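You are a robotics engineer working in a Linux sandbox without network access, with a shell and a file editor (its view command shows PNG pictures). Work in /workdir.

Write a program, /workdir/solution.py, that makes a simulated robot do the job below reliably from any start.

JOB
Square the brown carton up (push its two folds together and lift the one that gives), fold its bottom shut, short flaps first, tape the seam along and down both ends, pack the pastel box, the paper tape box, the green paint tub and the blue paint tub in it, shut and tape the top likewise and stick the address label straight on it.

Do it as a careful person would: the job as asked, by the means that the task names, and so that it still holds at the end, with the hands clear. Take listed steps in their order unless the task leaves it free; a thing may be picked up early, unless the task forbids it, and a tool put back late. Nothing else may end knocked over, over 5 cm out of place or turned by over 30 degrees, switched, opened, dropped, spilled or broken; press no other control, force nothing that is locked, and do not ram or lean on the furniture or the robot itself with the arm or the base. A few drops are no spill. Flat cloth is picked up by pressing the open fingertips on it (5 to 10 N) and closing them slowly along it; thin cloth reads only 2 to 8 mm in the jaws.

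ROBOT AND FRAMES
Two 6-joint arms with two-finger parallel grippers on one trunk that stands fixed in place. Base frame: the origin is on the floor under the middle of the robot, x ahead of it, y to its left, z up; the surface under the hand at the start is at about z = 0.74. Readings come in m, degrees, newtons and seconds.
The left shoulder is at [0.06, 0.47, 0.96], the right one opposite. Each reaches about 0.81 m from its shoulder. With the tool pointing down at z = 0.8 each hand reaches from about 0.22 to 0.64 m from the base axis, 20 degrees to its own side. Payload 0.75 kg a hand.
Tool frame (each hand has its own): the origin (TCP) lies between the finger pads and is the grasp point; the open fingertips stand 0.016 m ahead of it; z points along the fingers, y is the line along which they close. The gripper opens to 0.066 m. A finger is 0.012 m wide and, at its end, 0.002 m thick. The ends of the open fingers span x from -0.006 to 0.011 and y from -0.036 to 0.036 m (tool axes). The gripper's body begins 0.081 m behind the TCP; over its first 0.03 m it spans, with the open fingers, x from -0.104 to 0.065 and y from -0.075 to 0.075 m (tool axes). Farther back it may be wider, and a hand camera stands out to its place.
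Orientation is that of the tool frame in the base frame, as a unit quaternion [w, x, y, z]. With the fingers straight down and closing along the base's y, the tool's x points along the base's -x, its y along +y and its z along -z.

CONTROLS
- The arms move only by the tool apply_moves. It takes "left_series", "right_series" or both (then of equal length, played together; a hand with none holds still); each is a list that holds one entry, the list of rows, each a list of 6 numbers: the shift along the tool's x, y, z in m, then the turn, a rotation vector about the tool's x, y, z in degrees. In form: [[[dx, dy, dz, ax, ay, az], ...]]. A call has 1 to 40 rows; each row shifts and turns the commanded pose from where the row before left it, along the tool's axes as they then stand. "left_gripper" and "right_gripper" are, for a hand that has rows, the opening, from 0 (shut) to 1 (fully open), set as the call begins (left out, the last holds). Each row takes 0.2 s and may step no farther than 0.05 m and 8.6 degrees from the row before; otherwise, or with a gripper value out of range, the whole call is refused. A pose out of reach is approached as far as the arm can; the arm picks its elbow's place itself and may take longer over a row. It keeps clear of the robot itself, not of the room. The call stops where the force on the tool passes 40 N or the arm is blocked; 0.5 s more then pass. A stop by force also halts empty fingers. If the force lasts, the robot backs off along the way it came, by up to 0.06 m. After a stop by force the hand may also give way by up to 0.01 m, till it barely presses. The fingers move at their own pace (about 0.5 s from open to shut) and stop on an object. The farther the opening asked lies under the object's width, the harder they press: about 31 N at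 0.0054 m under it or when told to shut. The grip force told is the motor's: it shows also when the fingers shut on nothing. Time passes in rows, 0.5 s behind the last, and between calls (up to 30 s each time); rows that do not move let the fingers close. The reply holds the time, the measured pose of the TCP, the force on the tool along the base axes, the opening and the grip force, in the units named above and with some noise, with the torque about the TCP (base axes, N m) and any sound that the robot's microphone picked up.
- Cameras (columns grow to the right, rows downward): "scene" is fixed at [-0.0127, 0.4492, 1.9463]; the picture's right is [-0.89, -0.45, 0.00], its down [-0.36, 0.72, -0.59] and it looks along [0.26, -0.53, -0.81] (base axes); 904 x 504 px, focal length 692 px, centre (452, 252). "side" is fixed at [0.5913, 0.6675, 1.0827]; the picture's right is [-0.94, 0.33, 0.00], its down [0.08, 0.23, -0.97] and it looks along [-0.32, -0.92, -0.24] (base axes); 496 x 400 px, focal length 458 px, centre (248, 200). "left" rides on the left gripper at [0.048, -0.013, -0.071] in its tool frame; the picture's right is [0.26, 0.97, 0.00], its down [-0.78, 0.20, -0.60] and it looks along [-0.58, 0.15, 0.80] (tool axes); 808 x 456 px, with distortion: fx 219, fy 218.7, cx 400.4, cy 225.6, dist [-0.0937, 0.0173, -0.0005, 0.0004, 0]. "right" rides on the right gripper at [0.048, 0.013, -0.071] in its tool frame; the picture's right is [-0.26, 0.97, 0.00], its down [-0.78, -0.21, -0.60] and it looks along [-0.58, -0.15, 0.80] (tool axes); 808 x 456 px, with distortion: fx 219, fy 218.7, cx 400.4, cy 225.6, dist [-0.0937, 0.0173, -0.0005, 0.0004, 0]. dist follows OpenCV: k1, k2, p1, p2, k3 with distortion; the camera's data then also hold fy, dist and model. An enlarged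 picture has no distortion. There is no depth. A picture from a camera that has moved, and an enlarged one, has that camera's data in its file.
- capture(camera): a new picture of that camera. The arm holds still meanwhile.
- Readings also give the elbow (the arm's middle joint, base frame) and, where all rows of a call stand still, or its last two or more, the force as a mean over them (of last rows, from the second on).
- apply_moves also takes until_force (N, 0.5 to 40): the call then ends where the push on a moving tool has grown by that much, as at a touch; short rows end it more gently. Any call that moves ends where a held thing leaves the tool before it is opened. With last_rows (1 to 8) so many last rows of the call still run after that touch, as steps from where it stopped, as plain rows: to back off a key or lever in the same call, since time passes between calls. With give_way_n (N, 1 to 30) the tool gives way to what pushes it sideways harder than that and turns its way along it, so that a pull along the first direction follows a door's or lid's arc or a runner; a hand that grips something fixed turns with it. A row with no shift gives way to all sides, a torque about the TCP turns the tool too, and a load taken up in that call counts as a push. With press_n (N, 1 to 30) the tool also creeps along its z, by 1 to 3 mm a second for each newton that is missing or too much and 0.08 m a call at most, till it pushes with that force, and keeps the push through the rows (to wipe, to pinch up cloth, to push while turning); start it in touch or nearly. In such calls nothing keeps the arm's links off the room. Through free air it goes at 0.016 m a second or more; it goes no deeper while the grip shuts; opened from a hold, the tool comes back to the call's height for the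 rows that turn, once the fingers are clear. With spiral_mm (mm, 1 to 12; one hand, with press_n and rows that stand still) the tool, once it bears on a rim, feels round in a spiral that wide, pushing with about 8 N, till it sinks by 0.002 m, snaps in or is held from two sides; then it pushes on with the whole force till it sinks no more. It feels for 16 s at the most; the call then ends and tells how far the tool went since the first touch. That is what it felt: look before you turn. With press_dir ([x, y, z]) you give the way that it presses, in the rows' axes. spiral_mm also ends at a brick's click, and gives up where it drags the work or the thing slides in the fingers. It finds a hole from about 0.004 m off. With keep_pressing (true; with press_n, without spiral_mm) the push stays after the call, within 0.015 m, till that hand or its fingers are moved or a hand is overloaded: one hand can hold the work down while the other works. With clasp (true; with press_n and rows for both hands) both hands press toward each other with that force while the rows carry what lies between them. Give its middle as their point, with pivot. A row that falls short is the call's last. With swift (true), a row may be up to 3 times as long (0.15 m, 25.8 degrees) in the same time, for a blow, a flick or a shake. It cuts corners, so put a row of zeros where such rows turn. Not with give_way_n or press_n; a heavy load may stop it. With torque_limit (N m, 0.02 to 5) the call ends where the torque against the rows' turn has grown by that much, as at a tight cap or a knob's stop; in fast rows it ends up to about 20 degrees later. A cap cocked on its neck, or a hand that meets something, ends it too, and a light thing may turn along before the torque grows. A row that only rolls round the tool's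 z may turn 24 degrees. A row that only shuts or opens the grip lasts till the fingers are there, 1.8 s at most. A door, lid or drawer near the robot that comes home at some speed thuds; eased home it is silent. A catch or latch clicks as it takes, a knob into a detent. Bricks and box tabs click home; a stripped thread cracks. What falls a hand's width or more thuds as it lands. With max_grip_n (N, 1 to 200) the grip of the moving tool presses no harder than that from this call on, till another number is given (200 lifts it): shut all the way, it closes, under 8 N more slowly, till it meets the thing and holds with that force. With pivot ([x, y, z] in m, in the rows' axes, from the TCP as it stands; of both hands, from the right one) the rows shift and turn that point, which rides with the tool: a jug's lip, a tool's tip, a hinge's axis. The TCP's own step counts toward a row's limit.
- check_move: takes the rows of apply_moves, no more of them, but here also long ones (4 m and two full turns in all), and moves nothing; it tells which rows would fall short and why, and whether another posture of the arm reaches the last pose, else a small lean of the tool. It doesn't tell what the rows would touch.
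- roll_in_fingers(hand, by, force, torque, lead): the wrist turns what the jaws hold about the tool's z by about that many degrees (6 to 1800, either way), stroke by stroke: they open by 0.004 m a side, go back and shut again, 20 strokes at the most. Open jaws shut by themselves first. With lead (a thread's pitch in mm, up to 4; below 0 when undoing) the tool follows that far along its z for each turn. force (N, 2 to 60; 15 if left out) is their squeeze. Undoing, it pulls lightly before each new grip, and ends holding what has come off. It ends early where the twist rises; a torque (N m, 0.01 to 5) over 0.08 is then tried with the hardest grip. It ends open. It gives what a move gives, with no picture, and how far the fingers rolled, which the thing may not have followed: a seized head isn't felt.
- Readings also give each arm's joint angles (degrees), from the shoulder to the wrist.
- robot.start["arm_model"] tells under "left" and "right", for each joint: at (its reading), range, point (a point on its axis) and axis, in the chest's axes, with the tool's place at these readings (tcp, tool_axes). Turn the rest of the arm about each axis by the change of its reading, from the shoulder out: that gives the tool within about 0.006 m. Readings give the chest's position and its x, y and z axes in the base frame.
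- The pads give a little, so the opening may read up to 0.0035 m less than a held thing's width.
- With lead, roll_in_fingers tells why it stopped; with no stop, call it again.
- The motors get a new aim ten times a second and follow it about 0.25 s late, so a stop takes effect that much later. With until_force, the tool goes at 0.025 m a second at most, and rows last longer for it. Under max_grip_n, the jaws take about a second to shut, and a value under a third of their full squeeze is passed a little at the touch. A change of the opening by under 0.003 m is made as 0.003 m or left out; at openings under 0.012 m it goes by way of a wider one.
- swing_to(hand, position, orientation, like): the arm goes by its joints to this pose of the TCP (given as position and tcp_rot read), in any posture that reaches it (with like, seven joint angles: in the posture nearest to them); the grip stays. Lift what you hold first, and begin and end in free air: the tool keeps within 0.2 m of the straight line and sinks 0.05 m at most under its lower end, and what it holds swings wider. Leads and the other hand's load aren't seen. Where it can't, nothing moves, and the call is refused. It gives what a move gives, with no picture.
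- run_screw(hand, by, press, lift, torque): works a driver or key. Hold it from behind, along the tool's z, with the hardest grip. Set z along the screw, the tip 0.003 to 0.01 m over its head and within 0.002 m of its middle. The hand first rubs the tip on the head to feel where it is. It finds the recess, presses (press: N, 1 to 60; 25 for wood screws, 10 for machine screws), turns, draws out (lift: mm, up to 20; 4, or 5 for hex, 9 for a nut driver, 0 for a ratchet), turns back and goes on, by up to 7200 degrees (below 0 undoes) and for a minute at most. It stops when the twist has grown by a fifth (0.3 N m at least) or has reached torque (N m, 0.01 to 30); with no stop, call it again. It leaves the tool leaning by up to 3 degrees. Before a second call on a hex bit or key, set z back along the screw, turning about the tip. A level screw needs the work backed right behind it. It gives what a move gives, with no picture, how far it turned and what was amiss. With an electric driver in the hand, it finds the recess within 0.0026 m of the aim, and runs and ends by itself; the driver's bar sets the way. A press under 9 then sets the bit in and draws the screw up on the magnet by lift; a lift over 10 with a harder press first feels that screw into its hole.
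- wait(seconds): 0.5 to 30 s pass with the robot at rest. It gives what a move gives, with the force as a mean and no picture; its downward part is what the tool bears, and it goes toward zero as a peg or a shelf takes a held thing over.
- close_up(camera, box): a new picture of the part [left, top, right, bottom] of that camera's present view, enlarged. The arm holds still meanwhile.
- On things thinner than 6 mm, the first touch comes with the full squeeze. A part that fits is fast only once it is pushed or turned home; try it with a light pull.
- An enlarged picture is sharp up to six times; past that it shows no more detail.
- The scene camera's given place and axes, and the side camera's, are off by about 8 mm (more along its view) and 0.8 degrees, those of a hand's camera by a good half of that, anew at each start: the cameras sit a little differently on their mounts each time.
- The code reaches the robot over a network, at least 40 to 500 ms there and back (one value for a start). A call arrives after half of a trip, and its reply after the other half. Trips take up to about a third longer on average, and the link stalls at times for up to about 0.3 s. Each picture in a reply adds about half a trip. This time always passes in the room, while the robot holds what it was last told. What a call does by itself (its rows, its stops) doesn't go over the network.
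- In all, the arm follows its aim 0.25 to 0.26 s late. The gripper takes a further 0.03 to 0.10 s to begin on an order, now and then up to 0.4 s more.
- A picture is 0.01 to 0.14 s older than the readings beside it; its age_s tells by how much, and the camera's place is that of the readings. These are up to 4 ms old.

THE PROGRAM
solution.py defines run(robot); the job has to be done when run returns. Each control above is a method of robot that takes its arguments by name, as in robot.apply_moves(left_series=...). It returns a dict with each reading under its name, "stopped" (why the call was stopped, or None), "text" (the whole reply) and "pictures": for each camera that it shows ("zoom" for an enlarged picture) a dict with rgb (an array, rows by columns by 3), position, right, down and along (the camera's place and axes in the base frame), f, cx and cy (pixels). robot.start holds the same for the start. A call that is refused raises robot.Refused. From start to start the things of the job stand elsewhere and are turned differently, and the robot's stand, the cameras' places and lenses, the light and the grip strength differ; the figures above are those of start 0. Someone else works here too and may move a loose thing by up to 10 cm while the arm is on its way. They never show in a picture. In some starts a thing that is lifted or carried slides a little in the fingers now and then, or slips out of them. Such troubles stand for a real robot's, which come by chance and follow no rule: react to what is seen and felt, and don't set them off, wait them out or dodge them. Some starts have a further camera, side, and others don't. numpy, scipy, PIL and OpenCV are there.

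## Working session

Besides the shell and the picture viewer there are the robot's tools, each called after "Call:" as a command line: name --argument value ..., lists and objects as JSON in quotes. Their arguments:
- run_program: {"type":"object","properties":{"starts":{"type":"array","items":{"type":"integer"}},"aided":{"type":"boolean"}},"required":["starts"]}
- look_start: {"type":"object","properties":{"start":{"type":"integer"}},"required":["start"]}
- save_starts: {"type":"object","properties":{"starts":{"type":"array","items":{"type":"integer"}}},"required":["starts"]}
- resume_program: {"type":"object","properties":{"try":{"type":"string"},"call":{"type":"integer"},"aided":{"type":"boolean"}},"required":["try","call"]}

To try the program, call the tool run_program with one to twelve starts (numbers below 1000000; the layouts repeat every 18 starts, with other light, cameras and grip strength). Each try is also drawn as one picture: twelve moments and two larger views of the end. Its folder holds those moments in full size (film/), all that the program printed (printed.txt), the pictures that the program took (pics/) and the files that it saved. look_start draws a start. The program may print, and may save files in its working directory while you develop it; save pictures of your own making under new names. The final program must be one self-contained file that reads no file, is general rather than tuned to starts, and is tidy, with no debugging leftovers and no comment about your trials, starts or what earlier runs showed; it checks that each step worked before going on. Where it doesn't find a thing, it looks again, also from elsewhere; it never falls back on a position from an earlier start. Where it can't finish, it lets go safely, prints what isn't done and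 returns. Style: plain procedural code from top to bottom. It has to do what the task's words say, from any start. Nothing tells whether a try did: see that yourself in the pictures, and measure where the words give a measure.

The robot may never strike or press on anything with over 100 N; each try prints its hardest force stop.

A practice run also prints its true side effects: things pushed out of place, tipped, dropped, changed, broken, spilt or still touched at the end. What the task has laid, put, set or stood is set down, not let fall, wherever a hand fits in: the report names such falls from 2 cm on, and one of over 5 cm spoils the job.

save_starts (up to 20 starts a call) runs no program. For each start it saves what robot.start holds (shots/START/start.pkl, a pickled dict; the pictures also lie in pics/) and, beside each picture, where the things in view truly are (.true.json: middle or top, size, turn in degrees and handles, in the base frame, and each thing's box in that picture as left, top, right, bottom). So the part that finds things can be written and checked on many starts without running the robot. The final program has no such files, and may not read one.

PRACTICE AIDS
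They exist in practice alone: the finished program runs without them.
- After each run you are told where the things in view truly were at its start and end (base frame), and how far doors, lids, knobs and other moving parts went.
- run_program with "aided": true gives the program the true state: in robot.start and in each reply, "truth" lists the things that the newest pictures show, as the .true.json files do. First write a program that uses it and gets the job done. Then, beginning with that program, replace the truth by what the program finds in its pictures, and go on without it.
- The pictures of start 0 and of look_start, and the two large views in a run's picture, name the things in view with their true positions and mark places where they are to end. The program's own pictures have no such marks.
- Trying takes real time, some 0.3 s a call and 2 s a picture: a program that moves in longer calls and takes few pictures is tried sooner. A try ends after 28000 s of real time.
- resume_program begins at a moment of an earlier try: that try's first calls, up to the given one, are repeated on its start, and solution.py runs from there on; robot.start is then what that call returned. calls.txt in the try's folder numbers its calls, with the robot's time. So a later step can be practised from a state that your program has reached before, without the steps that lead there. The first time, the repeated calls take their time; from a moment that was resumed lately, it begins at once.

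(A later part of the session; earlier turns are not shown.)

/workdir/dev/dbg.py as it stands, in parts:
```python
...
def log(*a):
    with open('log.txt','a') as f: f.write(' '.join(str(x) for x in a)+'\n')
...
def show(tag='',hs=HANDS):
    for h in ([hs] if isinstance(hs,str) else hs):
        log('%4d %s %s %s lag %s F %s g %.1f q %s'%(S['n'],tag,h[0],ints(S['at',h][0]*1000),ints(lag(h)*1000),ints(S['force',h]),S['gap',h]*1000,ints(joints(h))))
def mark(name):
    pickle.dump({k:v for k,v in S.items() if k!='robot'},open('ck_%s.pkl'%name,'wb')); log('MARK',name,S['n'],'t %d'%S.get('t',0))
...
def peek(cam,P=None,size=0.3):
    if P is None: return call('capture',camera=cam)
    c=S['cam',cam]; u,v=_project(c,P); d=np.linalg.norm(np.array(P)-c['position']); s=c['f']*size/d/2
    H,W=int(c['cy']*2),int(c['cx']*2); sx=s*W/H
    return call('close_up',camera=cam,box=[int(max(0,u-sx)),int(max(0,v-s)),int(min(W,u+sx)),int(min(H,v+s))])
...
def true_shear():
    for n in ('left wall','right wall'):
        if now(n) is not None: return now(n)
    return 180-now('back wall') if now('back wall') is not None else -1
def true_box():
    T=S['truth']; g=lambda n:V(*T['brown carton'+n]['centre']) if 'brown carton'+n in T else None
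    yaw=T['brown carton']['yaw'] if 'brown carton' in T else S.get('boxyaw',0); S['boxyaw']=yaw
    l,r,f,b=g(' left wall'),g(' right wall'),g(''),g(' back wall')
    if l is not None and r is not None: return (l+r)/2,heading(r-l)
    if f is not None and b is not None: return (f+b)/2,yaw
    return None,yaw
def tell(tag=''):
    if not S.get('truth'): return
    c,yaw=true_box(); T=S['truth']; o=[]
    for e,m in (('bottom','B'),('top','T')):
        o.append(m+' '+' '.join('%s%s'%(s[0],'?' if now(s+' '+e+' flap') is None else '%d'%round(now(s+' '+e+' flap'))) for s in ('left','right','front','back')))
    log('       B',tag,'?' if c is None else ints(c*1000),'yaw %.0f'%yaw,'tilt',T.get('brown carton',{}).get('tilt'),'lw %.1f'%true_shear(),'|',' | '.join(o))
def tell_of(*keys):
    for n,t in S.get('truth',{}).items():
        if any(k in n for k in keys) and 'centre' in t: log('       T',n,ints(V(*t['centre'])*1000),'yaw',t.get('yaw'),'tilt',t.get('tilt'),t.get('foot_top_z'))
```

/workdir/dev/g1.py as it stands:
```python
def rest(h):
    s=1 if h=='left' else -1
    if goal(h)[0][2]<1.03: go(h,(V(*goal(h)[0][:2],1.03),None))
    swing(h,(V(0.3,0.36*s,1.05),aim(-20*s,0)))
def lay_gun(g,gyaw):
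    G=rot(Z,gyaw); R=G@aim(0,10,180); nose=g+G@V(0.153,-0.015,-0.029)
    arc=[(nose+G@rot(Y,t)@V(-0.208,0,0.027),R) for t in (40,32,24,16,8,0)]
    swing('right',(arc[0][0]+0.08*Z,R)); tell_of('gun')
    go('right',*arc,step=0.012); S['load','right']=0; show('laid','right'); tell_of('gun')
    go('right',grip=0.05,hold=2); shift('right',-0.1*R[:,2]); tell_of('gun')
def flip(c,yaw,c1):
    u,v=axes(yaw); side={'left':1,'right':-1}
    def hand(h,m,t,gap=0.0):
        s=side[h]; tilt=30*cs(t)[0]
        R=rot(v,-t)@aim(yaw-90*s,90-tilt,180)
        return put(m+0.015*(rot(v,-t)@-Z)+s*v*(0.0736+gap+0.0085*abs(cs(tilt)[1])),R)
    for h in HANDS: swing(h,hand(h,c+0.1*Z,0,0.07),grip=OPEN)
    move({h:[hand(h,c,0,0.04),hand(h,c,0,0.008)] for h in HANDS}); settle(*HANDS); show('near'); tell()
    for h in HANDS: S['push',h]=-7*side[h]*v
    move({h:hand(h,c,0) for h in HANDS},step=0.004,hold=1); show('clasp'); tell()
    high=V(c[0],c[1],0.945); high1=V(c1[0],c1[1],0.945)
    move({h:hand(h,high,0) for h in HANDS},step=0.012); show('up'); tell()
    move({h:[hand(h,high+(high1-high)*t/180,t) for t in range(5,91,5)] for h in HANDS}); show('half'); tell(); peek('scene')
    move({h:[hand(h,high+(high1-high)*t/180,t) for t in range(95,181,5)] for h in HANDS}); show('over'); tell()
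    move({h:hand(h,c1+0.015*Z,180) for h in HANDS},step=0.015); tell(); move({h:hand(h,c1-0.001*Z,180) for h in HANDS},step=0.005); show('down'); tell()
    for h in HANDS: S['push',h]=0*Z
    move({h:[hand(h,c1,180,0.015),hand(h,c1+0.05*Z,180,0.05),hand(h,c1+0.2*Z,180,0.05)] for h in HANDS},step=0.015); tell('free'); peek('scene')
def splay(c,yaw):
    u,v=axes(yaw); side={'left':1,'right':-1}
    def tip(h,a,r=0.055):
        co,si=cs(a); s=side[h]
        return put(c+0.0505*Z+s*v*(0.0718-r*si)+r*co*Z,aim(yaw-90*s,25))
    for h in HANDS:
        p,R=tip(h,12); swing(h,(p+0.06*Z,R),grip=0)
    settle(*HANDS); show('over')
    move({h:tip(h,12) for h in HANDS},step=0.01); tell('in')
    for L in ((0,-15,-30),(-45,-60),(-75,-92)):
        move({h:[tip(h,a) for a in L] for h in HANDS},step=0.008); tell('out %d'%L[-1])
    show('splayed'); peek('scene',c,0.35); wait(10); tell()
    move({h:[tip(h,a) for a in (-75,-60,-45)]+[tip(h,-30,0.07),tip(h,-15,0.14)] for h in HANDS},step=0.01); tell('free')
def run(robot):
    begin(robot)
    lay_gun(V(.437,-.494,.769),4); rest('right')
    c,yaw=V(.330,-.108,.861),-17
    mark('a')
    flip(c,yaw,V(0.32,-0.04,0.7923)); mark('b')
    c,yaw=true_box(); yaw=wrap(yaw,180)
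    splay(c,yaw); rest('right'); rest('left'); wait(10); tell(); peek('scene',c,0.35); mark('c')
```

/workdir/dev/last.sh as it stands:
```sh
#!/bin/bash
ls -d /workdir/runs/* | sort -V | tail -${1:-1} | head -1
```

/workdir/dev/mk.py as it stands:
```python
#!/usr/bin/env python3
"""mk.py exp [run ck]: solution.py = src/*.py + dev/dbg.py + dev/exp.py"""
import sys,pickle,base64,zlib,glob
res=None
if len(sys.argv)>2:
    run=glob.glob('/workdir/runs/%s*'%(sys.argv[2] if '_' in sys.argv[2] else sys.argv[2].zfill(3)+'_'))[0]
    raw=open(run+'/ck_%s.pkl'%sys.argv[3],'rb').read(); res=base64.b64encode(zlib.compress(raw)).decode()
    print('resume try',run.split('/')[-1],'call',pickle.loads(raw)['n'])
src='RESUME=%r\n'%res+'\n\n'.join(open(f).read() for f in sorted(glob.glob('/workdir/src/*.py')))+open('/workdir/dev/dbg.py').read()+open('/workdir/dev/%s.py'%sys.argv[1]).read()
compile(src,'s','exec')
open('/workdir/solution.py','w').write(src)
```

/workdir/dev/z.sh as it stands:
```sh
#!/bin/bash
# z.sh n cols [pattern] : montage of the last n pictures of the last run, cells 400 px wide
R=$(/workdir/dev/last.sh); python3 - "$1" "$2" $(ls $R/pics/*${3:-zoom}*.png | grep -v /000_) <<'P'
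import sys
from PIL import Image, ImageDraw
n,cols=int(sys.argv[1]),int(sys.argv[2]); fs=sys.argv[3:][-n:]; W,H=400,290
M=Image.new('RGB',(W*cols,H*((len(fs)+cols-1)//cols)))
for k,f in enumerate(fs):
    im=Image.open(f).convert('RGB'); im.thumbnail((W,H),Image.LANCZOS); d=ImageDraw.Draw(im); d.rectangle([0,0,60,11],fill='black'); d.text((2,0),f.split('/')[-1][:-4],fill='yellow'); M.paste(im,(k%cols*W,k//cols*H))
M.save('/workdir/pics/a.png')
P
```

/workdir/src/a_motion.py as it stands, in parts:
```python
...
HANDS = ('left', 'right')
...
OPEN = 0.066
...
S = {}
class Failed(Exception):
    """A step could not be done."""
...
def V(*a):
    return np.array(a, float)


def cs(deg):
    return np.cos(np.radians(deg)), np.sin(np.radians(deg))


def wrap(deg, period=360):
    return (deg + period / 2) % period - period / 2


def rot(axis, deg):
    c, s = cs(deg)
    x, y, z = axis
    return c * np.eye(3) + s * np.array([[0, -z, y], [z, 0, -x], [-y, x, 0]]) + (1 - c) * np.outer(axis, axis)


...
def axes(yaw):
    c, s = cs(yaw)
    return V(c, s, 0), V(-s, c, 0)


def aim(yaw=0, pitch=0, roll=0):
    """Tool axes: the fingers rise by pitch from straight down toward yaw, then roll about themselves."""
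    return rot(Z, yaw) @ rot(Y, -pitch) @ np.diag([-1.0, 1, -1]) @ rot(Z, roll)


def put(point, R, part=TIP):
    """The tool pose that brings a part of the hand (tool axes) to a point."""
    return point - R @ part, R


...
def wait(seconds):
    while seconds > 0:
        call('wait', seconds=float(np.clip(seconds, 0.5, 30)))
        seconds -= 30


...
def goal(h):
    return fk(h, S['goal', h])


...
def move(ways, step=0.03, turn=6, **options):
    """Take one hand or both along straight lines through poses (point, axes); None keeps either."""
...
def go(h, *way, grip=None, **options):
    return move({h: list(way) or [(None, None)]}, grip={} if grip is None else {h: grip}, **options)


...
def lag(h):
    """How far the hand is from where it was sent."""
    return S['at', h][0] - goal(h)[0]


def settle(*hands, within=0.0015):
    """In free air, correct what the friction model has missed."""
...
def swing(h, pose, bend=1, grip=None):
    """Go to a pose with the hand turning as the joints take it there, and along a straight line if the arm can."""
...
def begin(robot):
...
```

View /workdir/pics/a.png

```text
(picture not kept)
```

```bash
cd /workdir
python3 - <<'E'
s=open('dev/g1.py').read()
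s=s.replace("(0.0736+gap+0.0085*abs(cs(tilt)[1]))","(half+gap)").replace("    def hand(h,m,t,gap=0.0):","    half=0.0736\n    def hand(h,m,t,gap=0.0):").replace("hand(h,c,0,0.008)","hand(h,c,0,0.012)")
s=s.replace("""    for h in HANDS: S['push',h]=-7*side[h]*v
    move({h:hand(h,c,0) for h in HANDS},step=0.004,hold=1); show('clasp'); tell()
""","""    move({h:hand(h,c,0) for h in HANDS},step=0.004); show('touch')
    for h in HANDS: S['push',h]=-10*side[h]*v
    for _ in range(3):
        half-=0.001
        move({h:hand(h,c,0) for h in HANDS},step=0.004,hold=1); show('clasp'); tell()
        e=sum(-side[h]*lag(h)@v for h in HANDS); log('e',round(e*1000,1))
        if e<0.003: break
        half-=e/2
""").replace("show('up'); tell()","show('up'); tell()\n    if true_box()[0][2]<0.92: raise Failed('not lifted')")
s=s.replace("    lay_gun(V(.437,-.494,.769),4); rest('right')\n","").replace("    mark('a')\n","")
open('dev/g1b.py','w').write(s)
E
python3 dev/mk.py g1b 59 a
```

```text
resume try 059_start7 call 271
```

Call:
resume_program --try "059_start7" --call 271 --aided true

```text
start 7: the program crashed; ended at 667 s after 9 calls; force stops 0; side effects: kit carton is still touched; kit carton back is still touched; kit paint blue is still touched; kit pastels is still touched; picture: runs/060_start7/film.png
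truly, at the start (base frame, m): brown carton middle [0.351, -0.136, 0.742], turned -66.0 degrees; pastel box middle [0.305, 0.077, 0.75], turned -4.0 degrees; brown carton inside top [0.311, -0.154, 0.813], turned -66.0 degrees; paper tape box middle [0.4, 0.196, 0.755], turned -26.0 degrees; green paint tub middle [0.51, -0.047, 0.76], turned -75.0 degrees; blue paint tub middle [0.429, 0.042, 0.76], turned 22.0 degrees; address label middle [0.535, 0.093, 0.815], turned -66.0 degrees; brown carton back wall middle [0.407, -0.264, 0.751], turned to 178.0 degrees (shut 90.0, open 0.0); brown carton back top flap middle [0.486, -0.23, 0.751], turned to 0.0 degrees (shut 90.0, open 0.0); brown carton back bottom flap middle [0.328, -0.299, 0.751], turned to 0.0 degrees (shut 90.0, open 0.0); brown carton front top flap middle [0.431, -0.102, 0.742], turned to 0.0 degrees (shut 90.0, open 0.0); brown carton left wall middle [0.339, -0.108, 0.748], turned to 2.0 degrees (shut 90.0, open 0.0); brown carton front bottom flap middle [0.272, -0.17, 0.742], turned to 0.0 degrees (shut 90.0, open 0.0); brown carton left top flap middle [0.415, -0.076, 0.748], turned to 0.0 degrees (shut 90.0, open 0.0); blue tape gun middle [0.437, -0.494, 0.769], turned 4.0 degrees; brown carton left bottom flap middle [0.264, -0.141, 0.748], turned to 0.0 degrees (shut 90.0, open 0.0)
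truly, at the end (base frame, m): brown carton middle [0.307, -0.177, 0.89], turned -18.0 degrees; pastel box middle [0.066, 0.208, 0.843], turned -91.0 degrees; brown carton inside top [0.33, -0.106, 0.929], turned -18.0 degrees; paper tape box middle [0.4, 0.196, 0.755], turned -26.0 degrees; green paint tub middle [0.51, -0.047, 0.76], turned -75.0 degrees; blue paint tub middle [0.068, 0.115, 0.853], turned -19.0 degrees; address label middle [0.535, 0.093, 0.815], turned -66.0 degrees; brown carton back bottom flap middle [0.347, -0.073, 0.932], turned to 90.5 degrees (shut 90.0, open 0.0); brown carton front bottom flap middle [0.319, -0.14, 0.937], turned to 90.5 degrees (shut 90.0, open 0.0); brown carton back wall middle [0.357, -0.043, 0.88], turned to 92.8 degrees (shut 90.0, open 0.0); brown carton right bottom flap middle [0.397, -0.126, 0.926], turned to 99.1 degrees (shut 90.0, open 0.0); brown carton left bottom flap middle [0.268, -0.089, 0.924], turned to 101.0 degrees (shut 90.0, open 0.0); brown carton front top flap middle [0.306, -0.183, 0.804], turned to 0.9 degrees (shut 90.0, open 0.0); brown carton back top flap middle [0.356, -0.049, 0.794], turned to 0.7 degrees (shut 90.0, open 0.0); brown carton right wall middle [0.429, -0.141, 0.886], turned to 87.2 degrees (shut 90.0, open 0.0); brown carton left wall middle [0.235, -0.079, 0.884], turned to 87.2 degrees (shut 90.0, open 0.0)
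truly, parts that move: brown carton back wall turns from 90 (shut) to 0 (open) degrees: 178 at the start, 92.8 to 178 on the way, 92.8 at the end; brown carton back top flap turns from 90 (shut) to 0 (open) degrees: 0 at the start, 0 to 1.7 on the way, 0.7 at the end; brown carton back bottom flap turns from 90 (shut) to 0 (open) degrees: 0 at the start, 0 to 90.5 on the way, 90.5 at the end; brown carton front top flap turns from 90 (shut) to 0 (open) degrees: 0 at the start, 0 to 0.9 on the way, 0.9 at the end; brown carton left wall turns from 90 (shut) to 0 (open) degrees: 2 at the start, 2 to 87.2 on the way, 87.2 at the end; brown carton front bottom flap turns from 90 (shut) to 0 (open) degrees: 0 at the start, 0 to 90.5 on the way, 90.5 at the end; brown carton left top flap turns from 90 (shut) to 0 (open) degrees: 0 at the start, 0 to 0 on the way, 0 at the end; brown carton left bottom flap turns from 90 (shut) to 0 (open) degrees: 0 at the start, 0 to 101 on the way, 101 at the end
Traceback (most recent call last):
  File "solution.py", line 411, in run
    flip(c,yaw,V(0.32,-0.04,0.7923)); mark('b')
    ~~~~^^^^^^^^^^^^^^^^^^^^^^^^^^^^
  File "solution.py", line 389, in flip
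    if true_box()[0][2]<0.92: raise Failed('not lifted')
                              ^^^^^^^^^^^^^^^^^^^^^^^^^^
<run_path>.Failed: not lifted
```

```bash
cd /workdir; R=$(dev/last.sh); cat $R/log.txt; dev/z.sh 4 4 '[sz][co][eo]'
```

```text
 277 near l 359,-11,852 lag -1,1,0 F 0,0,-2 g 66.1 q 42,41,89,79,53,60
 277 near r 300,-204,852 lag -1,0,0 F -2,1,0 g 65.7 q 28,13,150,125,49,16
       B  330,-108,861 yaw -17 tilt 90 lw 87.2 | B l101 r? f90 b90 | T l0 r0 f? b2
 278 touch l 356,-22,852 lag 0,2,0 F 6,-5,-2 g 66.1 q 43,42,88,80,52,61
 278 touch r 304,-194,851 lag 0,-1,-1 F -1,-2,-1 g 65.7 q 30,14,148,128,48,16
 279 clasp l 357,-22,851 lag 1,2,-1 F 1,20,-1 g 66.1 q 43,42,87,79,52,61
 279 clasp r 304,-193,851 lag 0,-1,-1 F -5,-16,-4 g 65.7 q 30,14,148,127,48,17
       B  331,-108,862 yaw -17 tilt 90 lw 87.2 | B l101 r? f90 b90 | T l0 r0 f? b1
e -3.9
 280 up l 357,-21,932 lag 2,3,-4 F 12,10,-3 g 66.1 q 43,33,86,71,55,75
 280 up r 307,-191,940 lag 3,0,4 F -3,-16,3 g 65.7 q 30,-6,145,106,38,46
       B  332,-110,885 yaw -18 tilt 94 lw 87.2 | B l101 r? f90 b90 | T l0 r0 f? b1ls: cannot access '/workdir/runs/060_start7/pics/*[sz][co][eo]*.png': No such file or directory
Traceback (most recent call last):
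AttributeError: '_idat' object has no attribute 'fileno'

During handling of the above exception, another exception occurred:

Traceback (most recent call last):
  File "<stdin>", line 7, in <module>
ValueError: cannot write empty image
```

View /workdir/pics/a.png

```bash
cd /workdir; python3 - <<'E'
s=open('dev/g1b.py').read()
s=s.replace("    move({h:hand(h,high,0) for h in HANDS},step=0.012); show('up'); tell()","""    peek('side',c,0.25); peek('scene',c,0.3)
    for k in range(1,7):
        move({h:hand(h,c+(high-c)*k/6,0) for h in HANDS},step=0.005); show('up'); tell()
    peek('side',c+0.05*Z,0.25); peek('scene',c+0.05*Z,0.3)""").replace("raise Failed('not lifted')","return 1").replace("    flip(c,yaw,V(0.32,-0.04,0.7923)); mark('b')","    if flip(c,yaw,V(0.32,-0.04,0.7923)): return\n    mark('b')")
open('dev/g1b.py','w').write(s)
E
python3 dev/mk.py g1b 59 a
```

```text
resume try 059_start7 call 271
```

Call:
resume_program --try "059_start7" --call 271 --aided true

```text
start 7: the program ran to its end; ended at 676 s after 18 calls; force stops 0; side effects: kit carton is still touched; kit carton back is still touched; kit paint blue is still touched; kit pastels is still touched; picture: runs/061_start7/film.png
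truly, at the start (base frame, m): brown carton middle [0.351, -0.136, 0.742], turned -66.0 degrees; pastel box middle [0.305, 0.077, 0.75], turned -4.0 degrees; brown carton inside top [0.311, -0.154, 0.813], turned -66.0 degrees; paper tape box middle [0.4, 0.196, 0.755], turned -26.0 degrees; green paint tub middle [0.51, -0.047, 0.76], turned -75.0 degrees; blue paint tub middle [0.429, 0.042, 0.76], turned 22.0 degrees; address label middle [0.535, 0.093, 0.815], turned -66.0 degrees; brown carton back wall middle [0.407, -0.264, 0.751], turned to 178.0 degrees (shut 90.0, open 0.0); brown carton back top flap middle [0.486, -0.23, 0.751], turned to 0.0 degrees (shut 90.0, open 0.0); brown carton back bottom flap middle [0.328, -0.299, 0.751], turned to 0.0 degrees (shut 90.0, open 0.0); brown carton front top flap middle [0.431, -0.102, 0.742], turned to 0.0 degrees (shut 90.0, open 0.0); brown carton left wall middle [0.339, -0.108, 0.748], turned to 2.0 degrees (shut 90.0, open 0.0); brown carton front bottom flap middle [0.272, -0.17, 0.742], turned to 0.0 degrees (shut 90.0, open 0.0); brown carton left top flap middle [0.415, -0.076, 0.748], turned to 0.0 degrees (shut 90.0, open 0.0); blue tape gun middle [0.437, -0.494, 0.769], turned 4.0 degrees; brown carton left bottom flap middle [0.264, -0.141, 0.748], turned to 0.0 degrees (shut 90.0, open 0.0)
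truly, at the end (base frame, m): brown carton middle [0.306, -0.179, 0.891], turned -17.0 degrees; pastel box middle [0.066, 0.208, 0.843], turned -91.0 degrees; brown carton inside top [0.329, -0.106, 0.927], turned -17.0 degrees; paper tape box middle [0.4, 0.196, 0.755], turned -26.0 degrees; green paint tub middle [0.51, -0.047, 0.76], turned -75.0 degrees; blue paint tub middle [0.068, 0.115, 0.853], turned -19.0 degrees; address label middle [0.535, 0.093, 0.815], turned -66.0 degrees; brown carton back bottom flap middle [0.346, -0.073, 0.928], turned to 90.5 degrees (shut 90.0, open 0.0); brown carton front bottom flap middle [0.318, -0.14, 0.936], turned to 90.5 degrees (shut 90.0, open 0.0); brown carton back wall middle [0.355, -0.045, 0.874], turned to 92.8 degrees (shut 90.0, open 0.0); brown carton right bottom flap middle [0.396, -0.126, 0.924], turned to 99.1 degrees (shut 90.0, open 0.0); brown carton left bottom flap middle [0.267, -0.089, 0.922], turned to 101.0 degrees (shut 90.0, open 0.0); brown carton front top flap middle [0.304, -0.189, 0.805], turned to 0.9 degrees (shut 90.0, open 0.0); brown carton back top flap middle [0.353, -0.056, 0.788], turned to 0.5 degrees (shut 90.0, open 0.0); brown carton left wall middle [0.233, -0.082, 0.881], turned to 87.2 degrees (shut 90.0, open 0.0); brown carton right wall middle [0.428, -0.143, 0.883], turned to 87.2 degrees (shut 90.0, open 0.0)
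truly, parts that move: brown carton back wall turns from 90 (shut) to 0 (open) degrees: 178 at the start, 92.8 to 178 on the way, 92.8 at the end; brown carton back top flap turns from 90 (shut) to 0 (open) degrees: 0 at the start, 0 to 1.7 on the way, 0.5 at the end; brown carton back bottom flap turns from 90 (shut) to 0 (open) degrees: 0 at the start, 0 to 90.5 on the way, 90.5 at the end; brown carton front top flap turns from 90 (shut) to 0 (open) degrees: 0 at the start, 0 to 0.9 on the way, 0.9 at the end; brown carton left wall turns from 90 (shut) to 0 (open) degrees: 2 at the start, 2 to 87.2 on the way, 87.2 at the end; brown carton front bottom flap turns from 90 (shut) to 0 (open) degrees: 0 at the start, 0 to 90.5 on the way, 90.5 at the end; brown carton left top flap turns from 90 (shut) to 0 (open) degrees: 0 at the start, 0 to 0 on the way, 0 at the end; brown carton left bottom flap turns from 90 (shut) to 0 (open) degrees: 0 at the start, 0 to 101 on the way, 101 at the end
```

```bash
cd /workdir; R=$(dev/last.sh); cut -c1-75 $R/log.txt; dev/z.sh 8 4 '[sz][co][eo]'
```

```text
 277 near l 359,-11,852 lag -1,1,0 F 0,0,-2 g 66.1 q 42,41,89,79,53,60
 277 near r 300,-204,852 lag -1,0,0 F -2,1,0 g 65.7 q 28,13,150,125,49,16
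       B  330,-108,861 yaw -17 tilt 90 lw 87.2 | B l101 r99 f90 b90 | T l? 
 278 touch l 356,-21,852 lag 0,2,0 F 6,-5,-2 g 66.1 q 43,42,88,80,52,61
 278 touch r 304,-193,851 lag 0,-1,-1 F -1,-2,-3 g 65.7 q 30,14,148,128,48,
 279 clasp l 358,-22,851 lag 2,2,-1 F 6,16,0 g 66.1 q 43,42,87,79,52,62
 279 clasp r 304,-193,851 lag 0,-1,-1 F -3,-17,-3 g 65.7 q 30,14,148,127,48
       B  331,-108,861 yaw -17 tilt 90 lw 87.2 | B l101 r99 f90 b90 | T l? 
e -3.8
 282 up l 356,-21,863 lag 1,3,-3 F 9,14,-2 g 66.1 q 43,40,87,78,52,64
 282 up r 304,-192,867 lag 0,0,1 F -6,-17,1 g 65.7 q 30,10,148,124,46,21
       B  332,-108,862 yaw -17 tilt 91 lw 87.2 | B l101 r99 f90 b90 | T l? 
 283 up l 357,-22,875 lag 2,3,-5 F 6,14,-3 g 66.1 q 43,39,87,77,53,66
 283 up r 306,-193,880 lag 2,-1,0 F -5,-16,-5 g 65.7 q 30,7,147,121,44,25
       B  331,-108,863 yaw -17 tilt 91 lw 87.2 | B l101 r99 f90 b90 | T l? 
 284 up l 357,-21,891 lag 1,3,-3 F 13,9,-2 g 66.1 q 43,37,87,76,53,68
 284 up r 307,-193,895 lag 3,-1,1 F -2,-17,-1 g 65.7 q 30,4,147,117,42,30
       B  331,-108,863 yaw -17 tilt 91 lw 87.2 | B l101 r99 f90 b90 | T l? 
 285 up l 358,-21,905 lag 2,3,-3 F 12,11,-2 g 66.1 q 43,36,87,74,54,70
 285 up r 306,-192,910 lag 2,0,1 F -3,-17,0 g 65.7 q 30,0,147,114,41,35
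       B  331,-108,863 yaw -17 tilt 91 lw 87.2 | B l101 r99 f90 b90 | T l? 
 286 up l 357,-23,918 lag 1,2,-5 F 14,7,-2 g 66.1 q 43,35,86,73,54,73
 286 up r 306,-191,926 lag 1,1,4 F -3,-11,0 g 65.7 q 30,-3,146,110,39,41
       B  331,-111,869 yaw -18 tilt 95 lw 87.2 | B l101 r99 f90 b90 | T l? 
 287 up l 356,-23,929 lag 1,1,-7 F 7,9,-4 g 66.1 q 43,34,85,71,55,76
 287 up r 306,-191,941 lag 2,1,4 F -4,-13,-1 g 65.7 q 30,-6,145,106,38,46
       B  330,-112,882 yaw -17 tilt 97 lw 87.2 | B l101 r99 f90 b90 | T l? 
```

View /workdir/pics/a.png

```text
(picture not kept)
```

```bash
cd /workdir
cat > dev/g2.py <<'E'
def run(robot):
    begin(robot); side={'left':1,'right':-1}
    c,yaw=V(.330,-.108,.861),-17
    first=True
    for tilt,F in ((0,6),(0,10),(12,8),(30,4)):
        u,v=axes(yaw)
        def hand(h,dz,gap=0.0):
            s=side[h]; return put(c+(0.005+dz)*Z+s*v*(0.0736+gap),aim(yaw-90*s,90-tilt,180))
        if first:
            for h in HANDS: swing(h,hand(h,0.1,0.07),grip=OPEN)
        first=False
        move({h:[hand(h,0,0.03),hand(h,0,0.012)] for h in HANDS}); settle(*HANDS)
        move({h:hand(h,0) for h in HANDS},step=0.004)
        for h in HANDS: S['push',h]=-F*side[h]*v
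        move({h:hand(h,0,-0.001) for h in HANDS},hold=1); log('tilt',tilt,'F',F,'e',round(sum(-side[h]*lag(h)@v for h in HANDS)*1000,1))
        move({h:hand(h,0.025,-0.001) for h in HANDS},step=0.005); show('up'); tell(); wait(3); tell()
        z=true_box()[0][2]-0.861
        move({h:hand(h,0.025-z,-0.001) for h in HANDS},step=0.005)
        for h in HANDS: S['push',h]=0*Z
        move({h:hand(h,0.025-z,0.02) for h in HANDS},step=0.008)
        c,yaw=true_box()
E
python3 dev/mk.py g2 59 a
```

```text
resume try 059_start7 call 271
```

Call:
resume_program --try "059_start7" --call 271 --aided true

```text
start 7: the program ran to its end; ended at 727 s after 37 calls; force stops 0; side effects: kit paint blue is still touched; kit pastels is still touched; picture: runs/062_start7/film.png
truly, at the start (base frame, m): brown carton middle [0.351, -0.136, 0.742], turned -66.0 degrees; pastel box middle [0.305, 0.077, 0.75], turned -4.0 degrees; brown carton inside top [0.311, -0.154, 0.813], turned -66.0 degrees; paper tape box middle [0.4, 0.196, 0.755], turned -26.0 degrees; green paint tub middle [0.51, -0.047, 0.76], turned -75.0 degrees; blue paint tub middle [0.429, 0.042, 0.76], turned 22.0 degrees; address label middle [0.535, 0.093, 0.815], turned -66.0 degrees; brown carton back wall middle [0.407, -0.264, 0.751], turned to 178.0 degrees (shut 90.0, open 0.0); brown carton back top flap middle [0.486, -0.23, 0.751], turned to 0.0 degrees (shut 90.0, open 0.0); brown carton back bottom flap middle [0.328, -0.299, 0.751], turned to 0.0 degrees (shut 90.0, open 0.0); brown carton front top flap middle [0.431, -0.102, 0.742], turned to 0.0 degrees (shut 90.0, open 0.0); brown carton left wall middle [0.339, -0.108, 0.748], turned to 2.0 degrees (shut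 90.0, open 0.0); brown carton front bottom flap middle [0.272, -0.17, 0.742], turned to 0.0 degrees (shut 90.0, open 0.0); brown carton left top flap middle [0.415, -0.076, 0.748], turned to 0.0 degrees (shut 90.0, open 0.0); blue tape gun middle [0.437, -0.494, 0.769], turned 4.0 degrees; brown carton left bottom flap middle [0.264, -0.141, 0.748], turned to 0.0 degrees (shut 90.0, open 0.0)
truly, at the end (base frame, m): brown carton middle [0.303, -0.177, 0.861], turned -18.0 degrees; pastel box middle [0.066, 0.208, 0.843], turned -91.0 degrees; brown carton inside top [0.325, -0.109, 0.906], turned -18.0 degrees; paper tape box middle [0.4, 0.196, 0.755], turned -26.0 degrees; green paint tub middle [0.51, -0.047, 0.76], turned -75.0 degrees; blue paint tub middle [0.068, 0.115, 0.853], turned -19.0 degrees; address label middle [0.535, 0.093, 0.815], turned -66.0 degrees; brown carton back wall middle [0.353, -0.043, 0.861], turned to 92.8 degrees (shut 90.0, open 0.0); brown carton front bottom flap middle [0.314, -0.143, 0.912], turned to 90.4 degrees (shut 90.0, open 0.0); brown carton back bottom flap middle [0.342, -0.077, 0.912], turned to 90.4 degrees (shut 90.0, open 0.0); brown carton back top flap middle [0.353, -0.043, 0.775], turned to 0.9 degrees (shut 90.0, open 0.0); brown carton right bottom flap middle [0.392, -0.129, 0.903], turned to 99.1 degrees (shut 90.0, open 0.0); brown carton left bottom flap middle [0.264, -0.091, 0.901], turned to 101.0 degrees (shut 90.0, open 0.0); brown carton front top flap middle [0.303, -0.177, 0.775], turned to 0.8 degrees (shut 90.0, open 0.0); brown carton right wall middle [0.425, -0.141, 0.861], turned to 87.2 degrees (shut 90.0, open 0.0); brown carton left wall middle [0.231, -0.078, 0.861], turned to 87.2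 degrees (shut 90.0, open 0.0)
truly, parts that move: brown carton back wall turns from 90 (shut) to 0 (open) degrees: 178 at the start, 92.8 to 178 on the way, 92.8 at the end; brown carton back top flap turns from 90 (shut) to 0 (open) degrees: 0 at the start, 0 to 1.7 on the way, 0.9 at the end; brown carton back bottom flap turns from 90 (shut) to 0 (open) degrees: 0 at the start, 0 to 90.5 on the way, 90.4 at the end; brown carton front top flap turns from 90 (shut) to 0 (open) degrees: 0 at the start, 0 to 0.9 on the way, 0.8 at the end; brown carton left wall turns from 90 (shut) to 0 (open) degrees: 2 at the start, 2 to 87.2 on the way, 87.2 at the end; brown carton front bottom flap turns from 90 (shut) to 0 (open) degrees: 0 at the start, 0 to 90.5 on the way, 90.4 at the end; brown carton left top flap turns from 90 (shut) to 0 (open) degrees: 0 at the start, 0 to 0 on the way, 0 at the end; brown carton left bottom flap turns from 90 (shut) to 0 (open) degrees: 0 at the start, 0 to 101 on the way, 101 at the end
```

```bash
cd /workdir; R=$(dev/last.sh); cut -c1-60 $R/log.txt
```

```text
tilt 0 F 6 e 1.7
 280 up l 355,-24,888 lag -1,-1,-1 F 6,6,-4 g 66.1 q 41,49,8
 280 up r 305,-192,889 lag 1,1,0 F 2,-5,-4 g 65.7 q 25,30,14
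       B  332,-109,886 yaw -17 tilt 90 lw 87.2 | B l101 r99 
       B  332,-109,886 yaw -17 tilt 90 lw 87.2 | B l101 r99 
tilt 0 F 10 e 1.7
 288 up l 356,-26,888 lag -1,-2,-1 F 12,5,-5 g 66.1 q 41,49,
 288 up r 304,-194,886 lag 0,0,-3 F -4,-9,-8 g 65.7 q 25,31,
       B  330,-110,884 yaw -17 tilt 90 lw 87.2 | B l101 r99 
       B  330,-110,885 yaw -17 tilt 90 lw 87.2 | B l101 r99 
tilt 12 F 8 e -0.3
 297 up l 356,-26,890 lag 0,0,-2 F 13,6,-5 g 66.1 q 41,44,89
 297 up r 302,-194,894 lag 0,1,1 F 2,-10,-9 g 65.7 q 26,17,1
       B  328,-110,885 yaw -17 tilt 92 lw 87.2 | B l101 r99 
       B  328,-111,885 yaw -18 tilt 92 lw 87.2 | B l101 r99 
tilt 30 F 4 e -3.9
 305 up l 358,-25,897 lag 3,2,0 F 8,3,-2 g 66.1 q 43,38,86,7
 305 up r 303,-195,900 lag 1,-1,3 F -6,-8,0 g 65.7 q 30,2,14
       B  328,-110,862 yaw -18 tilt 90 lw 87.2 | B l101 r99 
       B  328,-109,862 yaw -18 tilt 90 lw 87.2 | B l101 r99 
```

```bash
cd /workdir
python3 - <<'E'
s=open('dev/g1.py').read()
a=s.index('def flip'); b=s.index('def splay')
s=s[:a]+'''def flip(c,yaw,c1,yaw1):
    side={'left':1,'right':-1}
    def hand(h,m,t,gap=0.0):
        s=side[h]; y=yaw+(yaw1-yaw)*t/180; v=axes(y)[1]
        R=rot(v,-t)@aim(y-90*s,82+20*t/180,180)
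        return put(m+0.017*(rot(v,-t)@-Z)+s*v*(0.0736+gap),R)
    def squeeze(F,y):
        for h in HANDS: S['push',h]=-F*side[h]*axes(y)[1]
    for h in HANDS: swing(h,hand(h,c+0.12*Z,0,0.04),grip=OPEN)
    move({h:[hand(h,c,0,0.025),hand(h,c,0,0.012)] for h in HANDS}); settle(*HANDS); show('near'); tell()
    move({h:hand(h,c,0) for h in HANDS},step=0.004); squeeze(8,(yaw+yaw1)/2)
    move({h:hand(h,c,0,-0.001) for h in HANDS},hold=1); tell()
    high=V(c[0],c[1],0.945); high1=V(c1[0],c1[1],0.945)
    move({h:hand(h,high,0) for h in HANDS},step=0.012); show('up'); tell()
    if true_box()[0][2]<0.92: return 1
    move({h:[hand(h,high+(high1-high)*t/180,t) for t in range(5,91,5)] for h in HANDS}); show('half'); tell(); peek('scene')
    move({h:[hand(h,high+(high1-high)*t/180,t) for t in range(95,181,5)] for h in HANDS}); show('over'); tell()
    move({h:hand(h,c1+0.015*Z,180) for h in HANDS},step=0.015); tell(); move({h:hand(h,c1-0.001*Z,180) for h in HANDS},step=0.005); show('down'); tell(); peek('scene')
    squeeze(0,0)
    move({h:[hand(h,c1,180,0.015),hand(h,c1+0.05*Z,180,0.04),hand(h,c1+0.2*Z,180,0.04)] for h in HANDS},step=0.015); tell('free')
'''+s[b:s.index('def run')]+'''def run(robot):
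    begin(robot)
    if flip(V(.330,-.108,.861),-17,V(0.305,-0.04,0.7923),-5): return
    mark('b')
    c,yaw=true_box(); yaw=wrap(yaw,180)
    splay(c,yaw); rest('right'); rest('left'); wait(10); peek('scene',c,0.35); tell(); mark('c')
'''
open('dev/g1.py','w').write(s)
E
python3 dev/mk.py g1 59 a
```

```text
resume try 059_start7 call 271
```

Call:
resume_program --try "059_start7" --call 271 --aided true

```text
start 7: the program ran to its end; ended at 746 s after 33 calls; force stops 0; side effects: kit paint blue is still touched; kit pastels is still touched; picture: runs/063_start7/film.png
truly, at the start (base frame, m): brown carton middle [0.351, -0.136, 0.742], turned -66.0 degrees; pastel box middle [0.305, 0.077, 0.75], turned -4.0 degrees; brown carton inside top [0.311, -0.154, 0.813], turned -66.0 degrees; paper tape box middle [0.4, 0.196, 0.755], turned -26.0 degrees; green paint tub middle [0.51, -0.047, 0.76], turned -75.0 degrees; blue paint tub middle [0.429, 0.042, 0.76], turned 22.0 degrees; address label middle [0.535, 0.093, 0.815], turned -66.0 degrees; brown carton back wall middle [0.407, -0.264, 0.751], turned to 178.0 degrees (shut 90.0, open 0.0); brown carton back top flap middle [0.486, -0.23, 0.751], turned to 0.0 degrees (shut 90.0, open 0.0); brown carton back bottom flap middle [0.328, -0.299, 0.751], turned to 0.0 degrees (shut 90.0, open 0.0); brown carton front top flap middle [0.431, -0.102, 0.742], turned to 0.0 degrees (shut 90.0, open 0.0); brown carton left wall middle [0.339, -0.108, 0.748], turned to 2.0 degrees (shut 90.0, open 0.0); brown carton front bottom flap middle [0.272, -0.17, 0.742], turned to 0.0 degrees (shut 90.0, open 0.0); brown carton left top flap middle [0.415, -0.076, 0.748], turned to 0.0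 degrees (shut 90.0, open 0.0); blue tape gun middle [0.437, -0.494, 0.769], turned 4.0 degrees; brown carton left bottom flap middle [0.264, -0.141, 0.748], turned to 0.0 degrees (shut 90.0, open 0.0)
truly, at the end (base frame, m): brown carton middle [0.297, -0.155, 0.792], turned 175.0 degrees; pastel box middle [0.066, 0.208, 0.843], turned -91.0 degrees; paper tape box middle [0.4, 0.196, 0.755], turned -26.0 degrees; green paint tub middle [0.51, -0.047, 0.76], turned -75.0 degrees; blue paint tub middle [0.068, 0.115, 0.853], turned -19.0 degrees; address label middle [0.535, 0.093, 0.815], turned -66.0 degrees; brown carton front top flap middle [0.296, -0.164, 0.878], turned to -14.6 degrees (shut 90.0, open 0.0); pink brush pen cap middle [0.267, 0.37, 0.768], turned -90.0 degrees; orange brush pen cap middle [0.267, 0.33, 0.768], turned -90.0 degrees; green brush pen cap middle [0.267, 0.29, 0.768], turned -90.0 degrees; pen deck middle [0.357, 0.41, 0.756], turned -90.0 degrees; cap board middle [0.267, 0.41, 0.751], turned -90.0 degrees; deck rest middle [0.357, 0.41, 0.746], turned -90.0 degrees; pillar knob middle [0.472, 0.36, 0.765], turned -90.0 degrees; pillar knob middle [0.472, 0.3, 0.765], turned -90.0 degrees; brown carton left top flap middle [0.402, -0.092, 0.875], turned to -0.1 degrees (shut 90.0, open 0.0)
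truly, parts that move: brown carton back wall turns from 90 (shut) to 0 (open) degrees: 178 at the start, 92.8 to 178 on the way, 92.8 at the end; brown carton back top flap turns from 90 (shut) to 0 (open) degrees: 0 at the start, -28 to 8 on the way, -13.2 at the end; brown carton back bottom flap turns from 90 (shut) to 0 (open) degrees: 0 at the start, 0 to 90.5 on the way, 90.4 at the end; brown carton front top flap turns from 90 (shut) to 0 (open) degrees: 0 at the start, -30.8 to 0.9 on the way, -14.6 at the end; brown carton left wall turns from 90 (shut) to 0 (open) degrees: 2 at the start, 2 to 87.2 on the way, 87.2 at the end; brown carton front bottom flap turns from 90 (shut) to 0 (open) degrees: 0 at the start, 0 to 90.5 on the way, 90.4 at the end; brown carton left top flap turns from 90 (shut) to 0 (open) degrees: 0 at the start, -0.1 to 0 on the way, -0.1 at the end; brown carton left bottom flap turns from 90 (shut) to 0 (open) degrees: 0 at the start, 0 to 101 on the way, 97.7 at the end
```

```bash
cd /workdir; R=$(dev/last.sh); cat $R/log.txt | sed 's/| B l[^|]*//'; dev/z.sh 4 4 '[sz][co][eo]'
```

```text
 277 near l 360,-10,845 lag 0,0,0 F 1,-1,-3 g 66.1 q 39,51,90,102,70,38
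 277 near r 299,-206,844 lag -1,-1,0 F -4,0,3 g 65.7 q 22,35,150,130,85,-4
       B  330,-108,861 yaw -17 tilt 90 lw 87.2 | T l? r? f1 b2
       B  330,-109,862 yaw -17 tilt 90 lw 87.2 | T l? r? f1 b1
 280 up l 354,-23,925 lag -2,-1,-3 F 6,6,-3 g 66.1 q 41,40,91,99,67,49
 280 up r 303,-193,928 lag -1,1,0 F -2,-6,0 g 65.7 q 25,12,152,129,71,13
       B  327,-109,930 yaw -16 tilt 91 lw 87.2 | T l? r? f1 b1
 281 half l 349,8,947 lag -5,-3,2 F 1,7,0 g 66.1 q 39,36,101,109,73,-50
 281 half r 318,-165,944 lag -1,0,-1 F -3,-9,-1 g 65.7 q 25,18,142,122,79,-73
       B  328,-78,944 yaw 168 tilt 90 lw 87.2 | T l? r? f1 b1
 283 over l 307,46,965 lag -6,-2,-2 F -2,7,-3 g 66.1 q 41,18,120,109,58,-138
 283 over r 298,-129,968 lag 1,0,1 F -2,-9,-1 g 65.7 q 34,6,138,116,58,-148
       B  305,-42,958 yaw 176 tilt 92 lw 87.2 | T l? r? f1 b1
       B  308,-42,824 yaw 174 tilt 90 lw 87.2 | T l? r? f1 b1
 285 down l 313,46,817 lag 0,-3,4 F 1,12,2 g 66.1 q 40,43,116,120,68,-162
 285 down r 301,-129,815 lag 4,-1,2 F 4,-10,-2 g 65.7 q 33,39,135,128,75,-175
       B  308,-41,805 yaw 175 tilt 90 lw 87.2 | T l? r? f1 b1
       B free 306,-42,792 yaw 174 tilt 90 lw 87.2 | T l0 r0 f1 b1
MARK b 287 t 689
 291 over l 312,22,973 lag 0,-1,1 F 4,-6,2 g 0.0 q 54,19,84,19,58,-49
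 291 over r 300,-107,973 lag 1,0,1 F 1,2,-1 g 0.0 q 50,4,106,18,50,-43
       B in 306,-42,792 yaw 174 tilt 90 lw 87.2 | T l0 r0 f-2 b8
       B out -30 306,-44,792 yaw 174 tilt 90 lw 87.2 | T l0 r0 f-31 b-28
       B out -60 304,-72,811 yaw 174 tilt 73 lw 87.2 | T l0 r0 f-15 b-13
       B out -92 302,-84,818 yaw 174 tilt 63 lw 87.2 | T l0 r0 f-15 b-13
 295 splayed l 318,90,855 lag -1,1,-1 F -2,2,-2 g 0.0 q 48,20,107,30,38,-68
 295 splayed r 293,-173,857 lag 0,0,1 F 1,1,-3 g 0.0 q 44,7,128,34,30,-68
       B  302,-84,818 yaw 174 tilt 64 lw 87.2 | T l0 r0 f-15 b-13
       B free 300,-83,792 yaw 175 tilt 90 lw 87.2 | T l0 r0 f-15 b-13
       B  ? yaw 175 tilt 90 lw -1.0 | T l? r? f-15 b?
MARK c 304 t 745
```

View /workdir/pics/a.png

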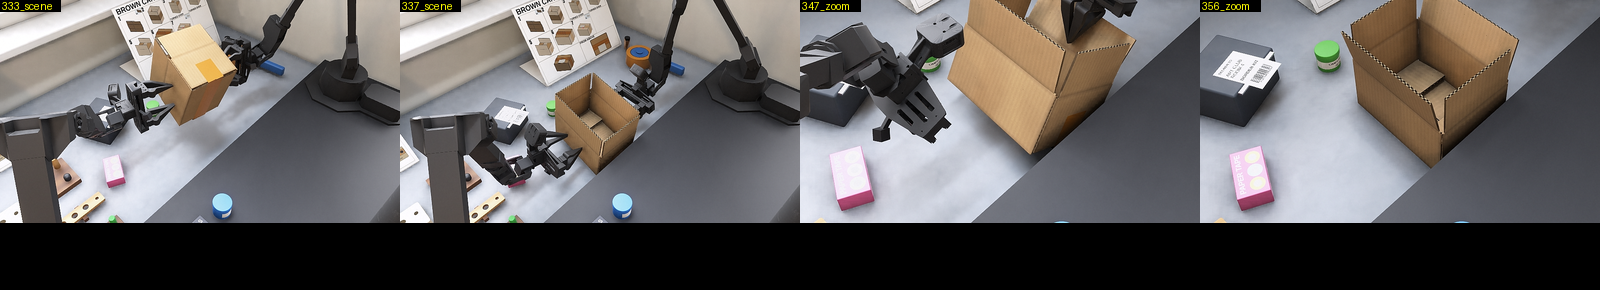

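```bash
cd /workdir
cat > dev/g3.py <<'E'
SIDE={'left':1,'right':-1}
def rest(h):
    s=SIDE[h]
    if goal(h)[0][2]<1.03: go(h,(V(*goal(h)[0][:2],1.03),None))
    swing(h,(V(0.3,0.36*s,1.05),aim(-20*s,0)))
def splay(c,yaw):
    u,v=axes(yaw)
    def jaw(h,a,r=0.058):
        co,si=cs(a); s=SIDE[h]
        return c+0.0505*Z+s*v*(0.0718+r*si)+r*co*Z,aim(yaw-90*s,a,-90*s)
    for h in HANDS: swing(h,(jaw(h,15,0.11)[0]+0.02*Z,jaw(h,15)[1]),grip=0.05)
    settle(*HANDS); show('over')
    move({h:[(jaw(h,15)[0]+0.04*Z,None),jaw(h,15)] for h in HANDS},step=0.01); tell('in')
    move({h:(None,None) for h in HANDS},grip=dict(left=0,right=0),hold=2); tell('shut')
    for L in ((25,35,45),(55,65,75),(85,95)):
        move({h:[jaw(h,a) for a in L] for h in HANDS},step=0.008); tell('out %d'%L[-1])
    show('splayed'); peek('scene',c,0.35); wait(12); tell()
    move({h:[jaw(h,a) for a in (85,75,65,57)] for h in HANDS},step=0.01); tell('back')
    move({h:(None,None) for h in HANDS},grip=dict(left=0.03,right=0.03),hold=1)
    move({h:[jaw(h,57,0.1),(jaw(h,57,0.1)[0]+0.08*Z,None)] for h in HANDS},step=0.015); tell('free')
def item(n):
    for k,t in S['truth'].items():
        if k.startswith(n): return V(*t['centre']),t['yaw'],t['size']
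def take_up(h,P,yaw,height,width):
    R=aim(yaw); top=P+height/2*Z
    swing(h,put(V(*P[:2],1.0),R),grip=OPEN); go(h,put(top+0.02*Z,R)); settle(h)
    go(h,put(top-0.012*Z,R),step=0.01); go(h,grip=0,hold=4,max_grip_n=12); show('gripped',h)
    go(h,put(top+0.02*Z,R),step=0.01); go(h,put(V(*P[:2],1.0),R)); show('lifted',h)
def lower_in(h,c,yaw,pu,pv,height,width,floor):
    u,v=axes(yaw); R=aim(yaw-90); P=c+pu*u+pv*v
    swing(h,put(V(*P[:2],1.0),R)); go(h,put(V(*P[:2],0.9),R)); settle(h); show('above',h)
    go(h,put(V(*P[:2],floor+height-0.012),R),step=0.008); show('down',h); tell(); peek('scene',c,0.25)
    go(h,grip=width+0.008,hold=2); go(h,put(V(*P[:2],floor+height+0.012),R),step=0.008)
def push_out(h,c,yaw,s):
    u,v=axes(yaw); R=aim(yaw-90); at=lambda pu,z:put(V(*(c+s*pu*u-0.003*v)[:2],z),R)
    go(h,at(-0.016,0.80),grip=0,hold=3); go(h,at(-0.016,0.762),step=0.008); show('behind',h)
    go(h,at(0.012,0.762),step=0.005); go(h,grip=0.046,hold=2); show('pushed',h); go(h,at(0.008,0.80),step=0.008); tell()
def run(robot):
    begin(robot); c,yaw=V(0.306,-0.042,0.7923),-6
    splay(c,yaw); rest('right'); rest('left'); peek('scene'); tell(); mark('a')
    c,yaw=true_box(); yaw=wrap(yaw,180)
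    for n,P,y,ht,w,pu,pv in (('pastel',V(.066,.208,.843),-91,0.02,0.052,0.02,-0.003),('paper tape',V(.4,.196,.755),-26,0.03,0.048,-0.02,-0.003),('blue paint',V(.068,.115,.8535),-90,0.041,0.044,0,0.024)):
        take_up('left',P,y,ht,w); lower_in('left',c,yaw,pu,pv,ht,w,0.755 if pu else 0.749); tell_of(n)
        if pu: push_out('left',c,yaw,np.sign(pu))
        go('left',(V(*goal('left')[0][:2],1.02),None),step=0.015); peek('left'); tell_of(n); tell()
    mark('b')
E
python3 dev/mk.py g3 63 b
```

```text
resume try 063_start7 call 287
```

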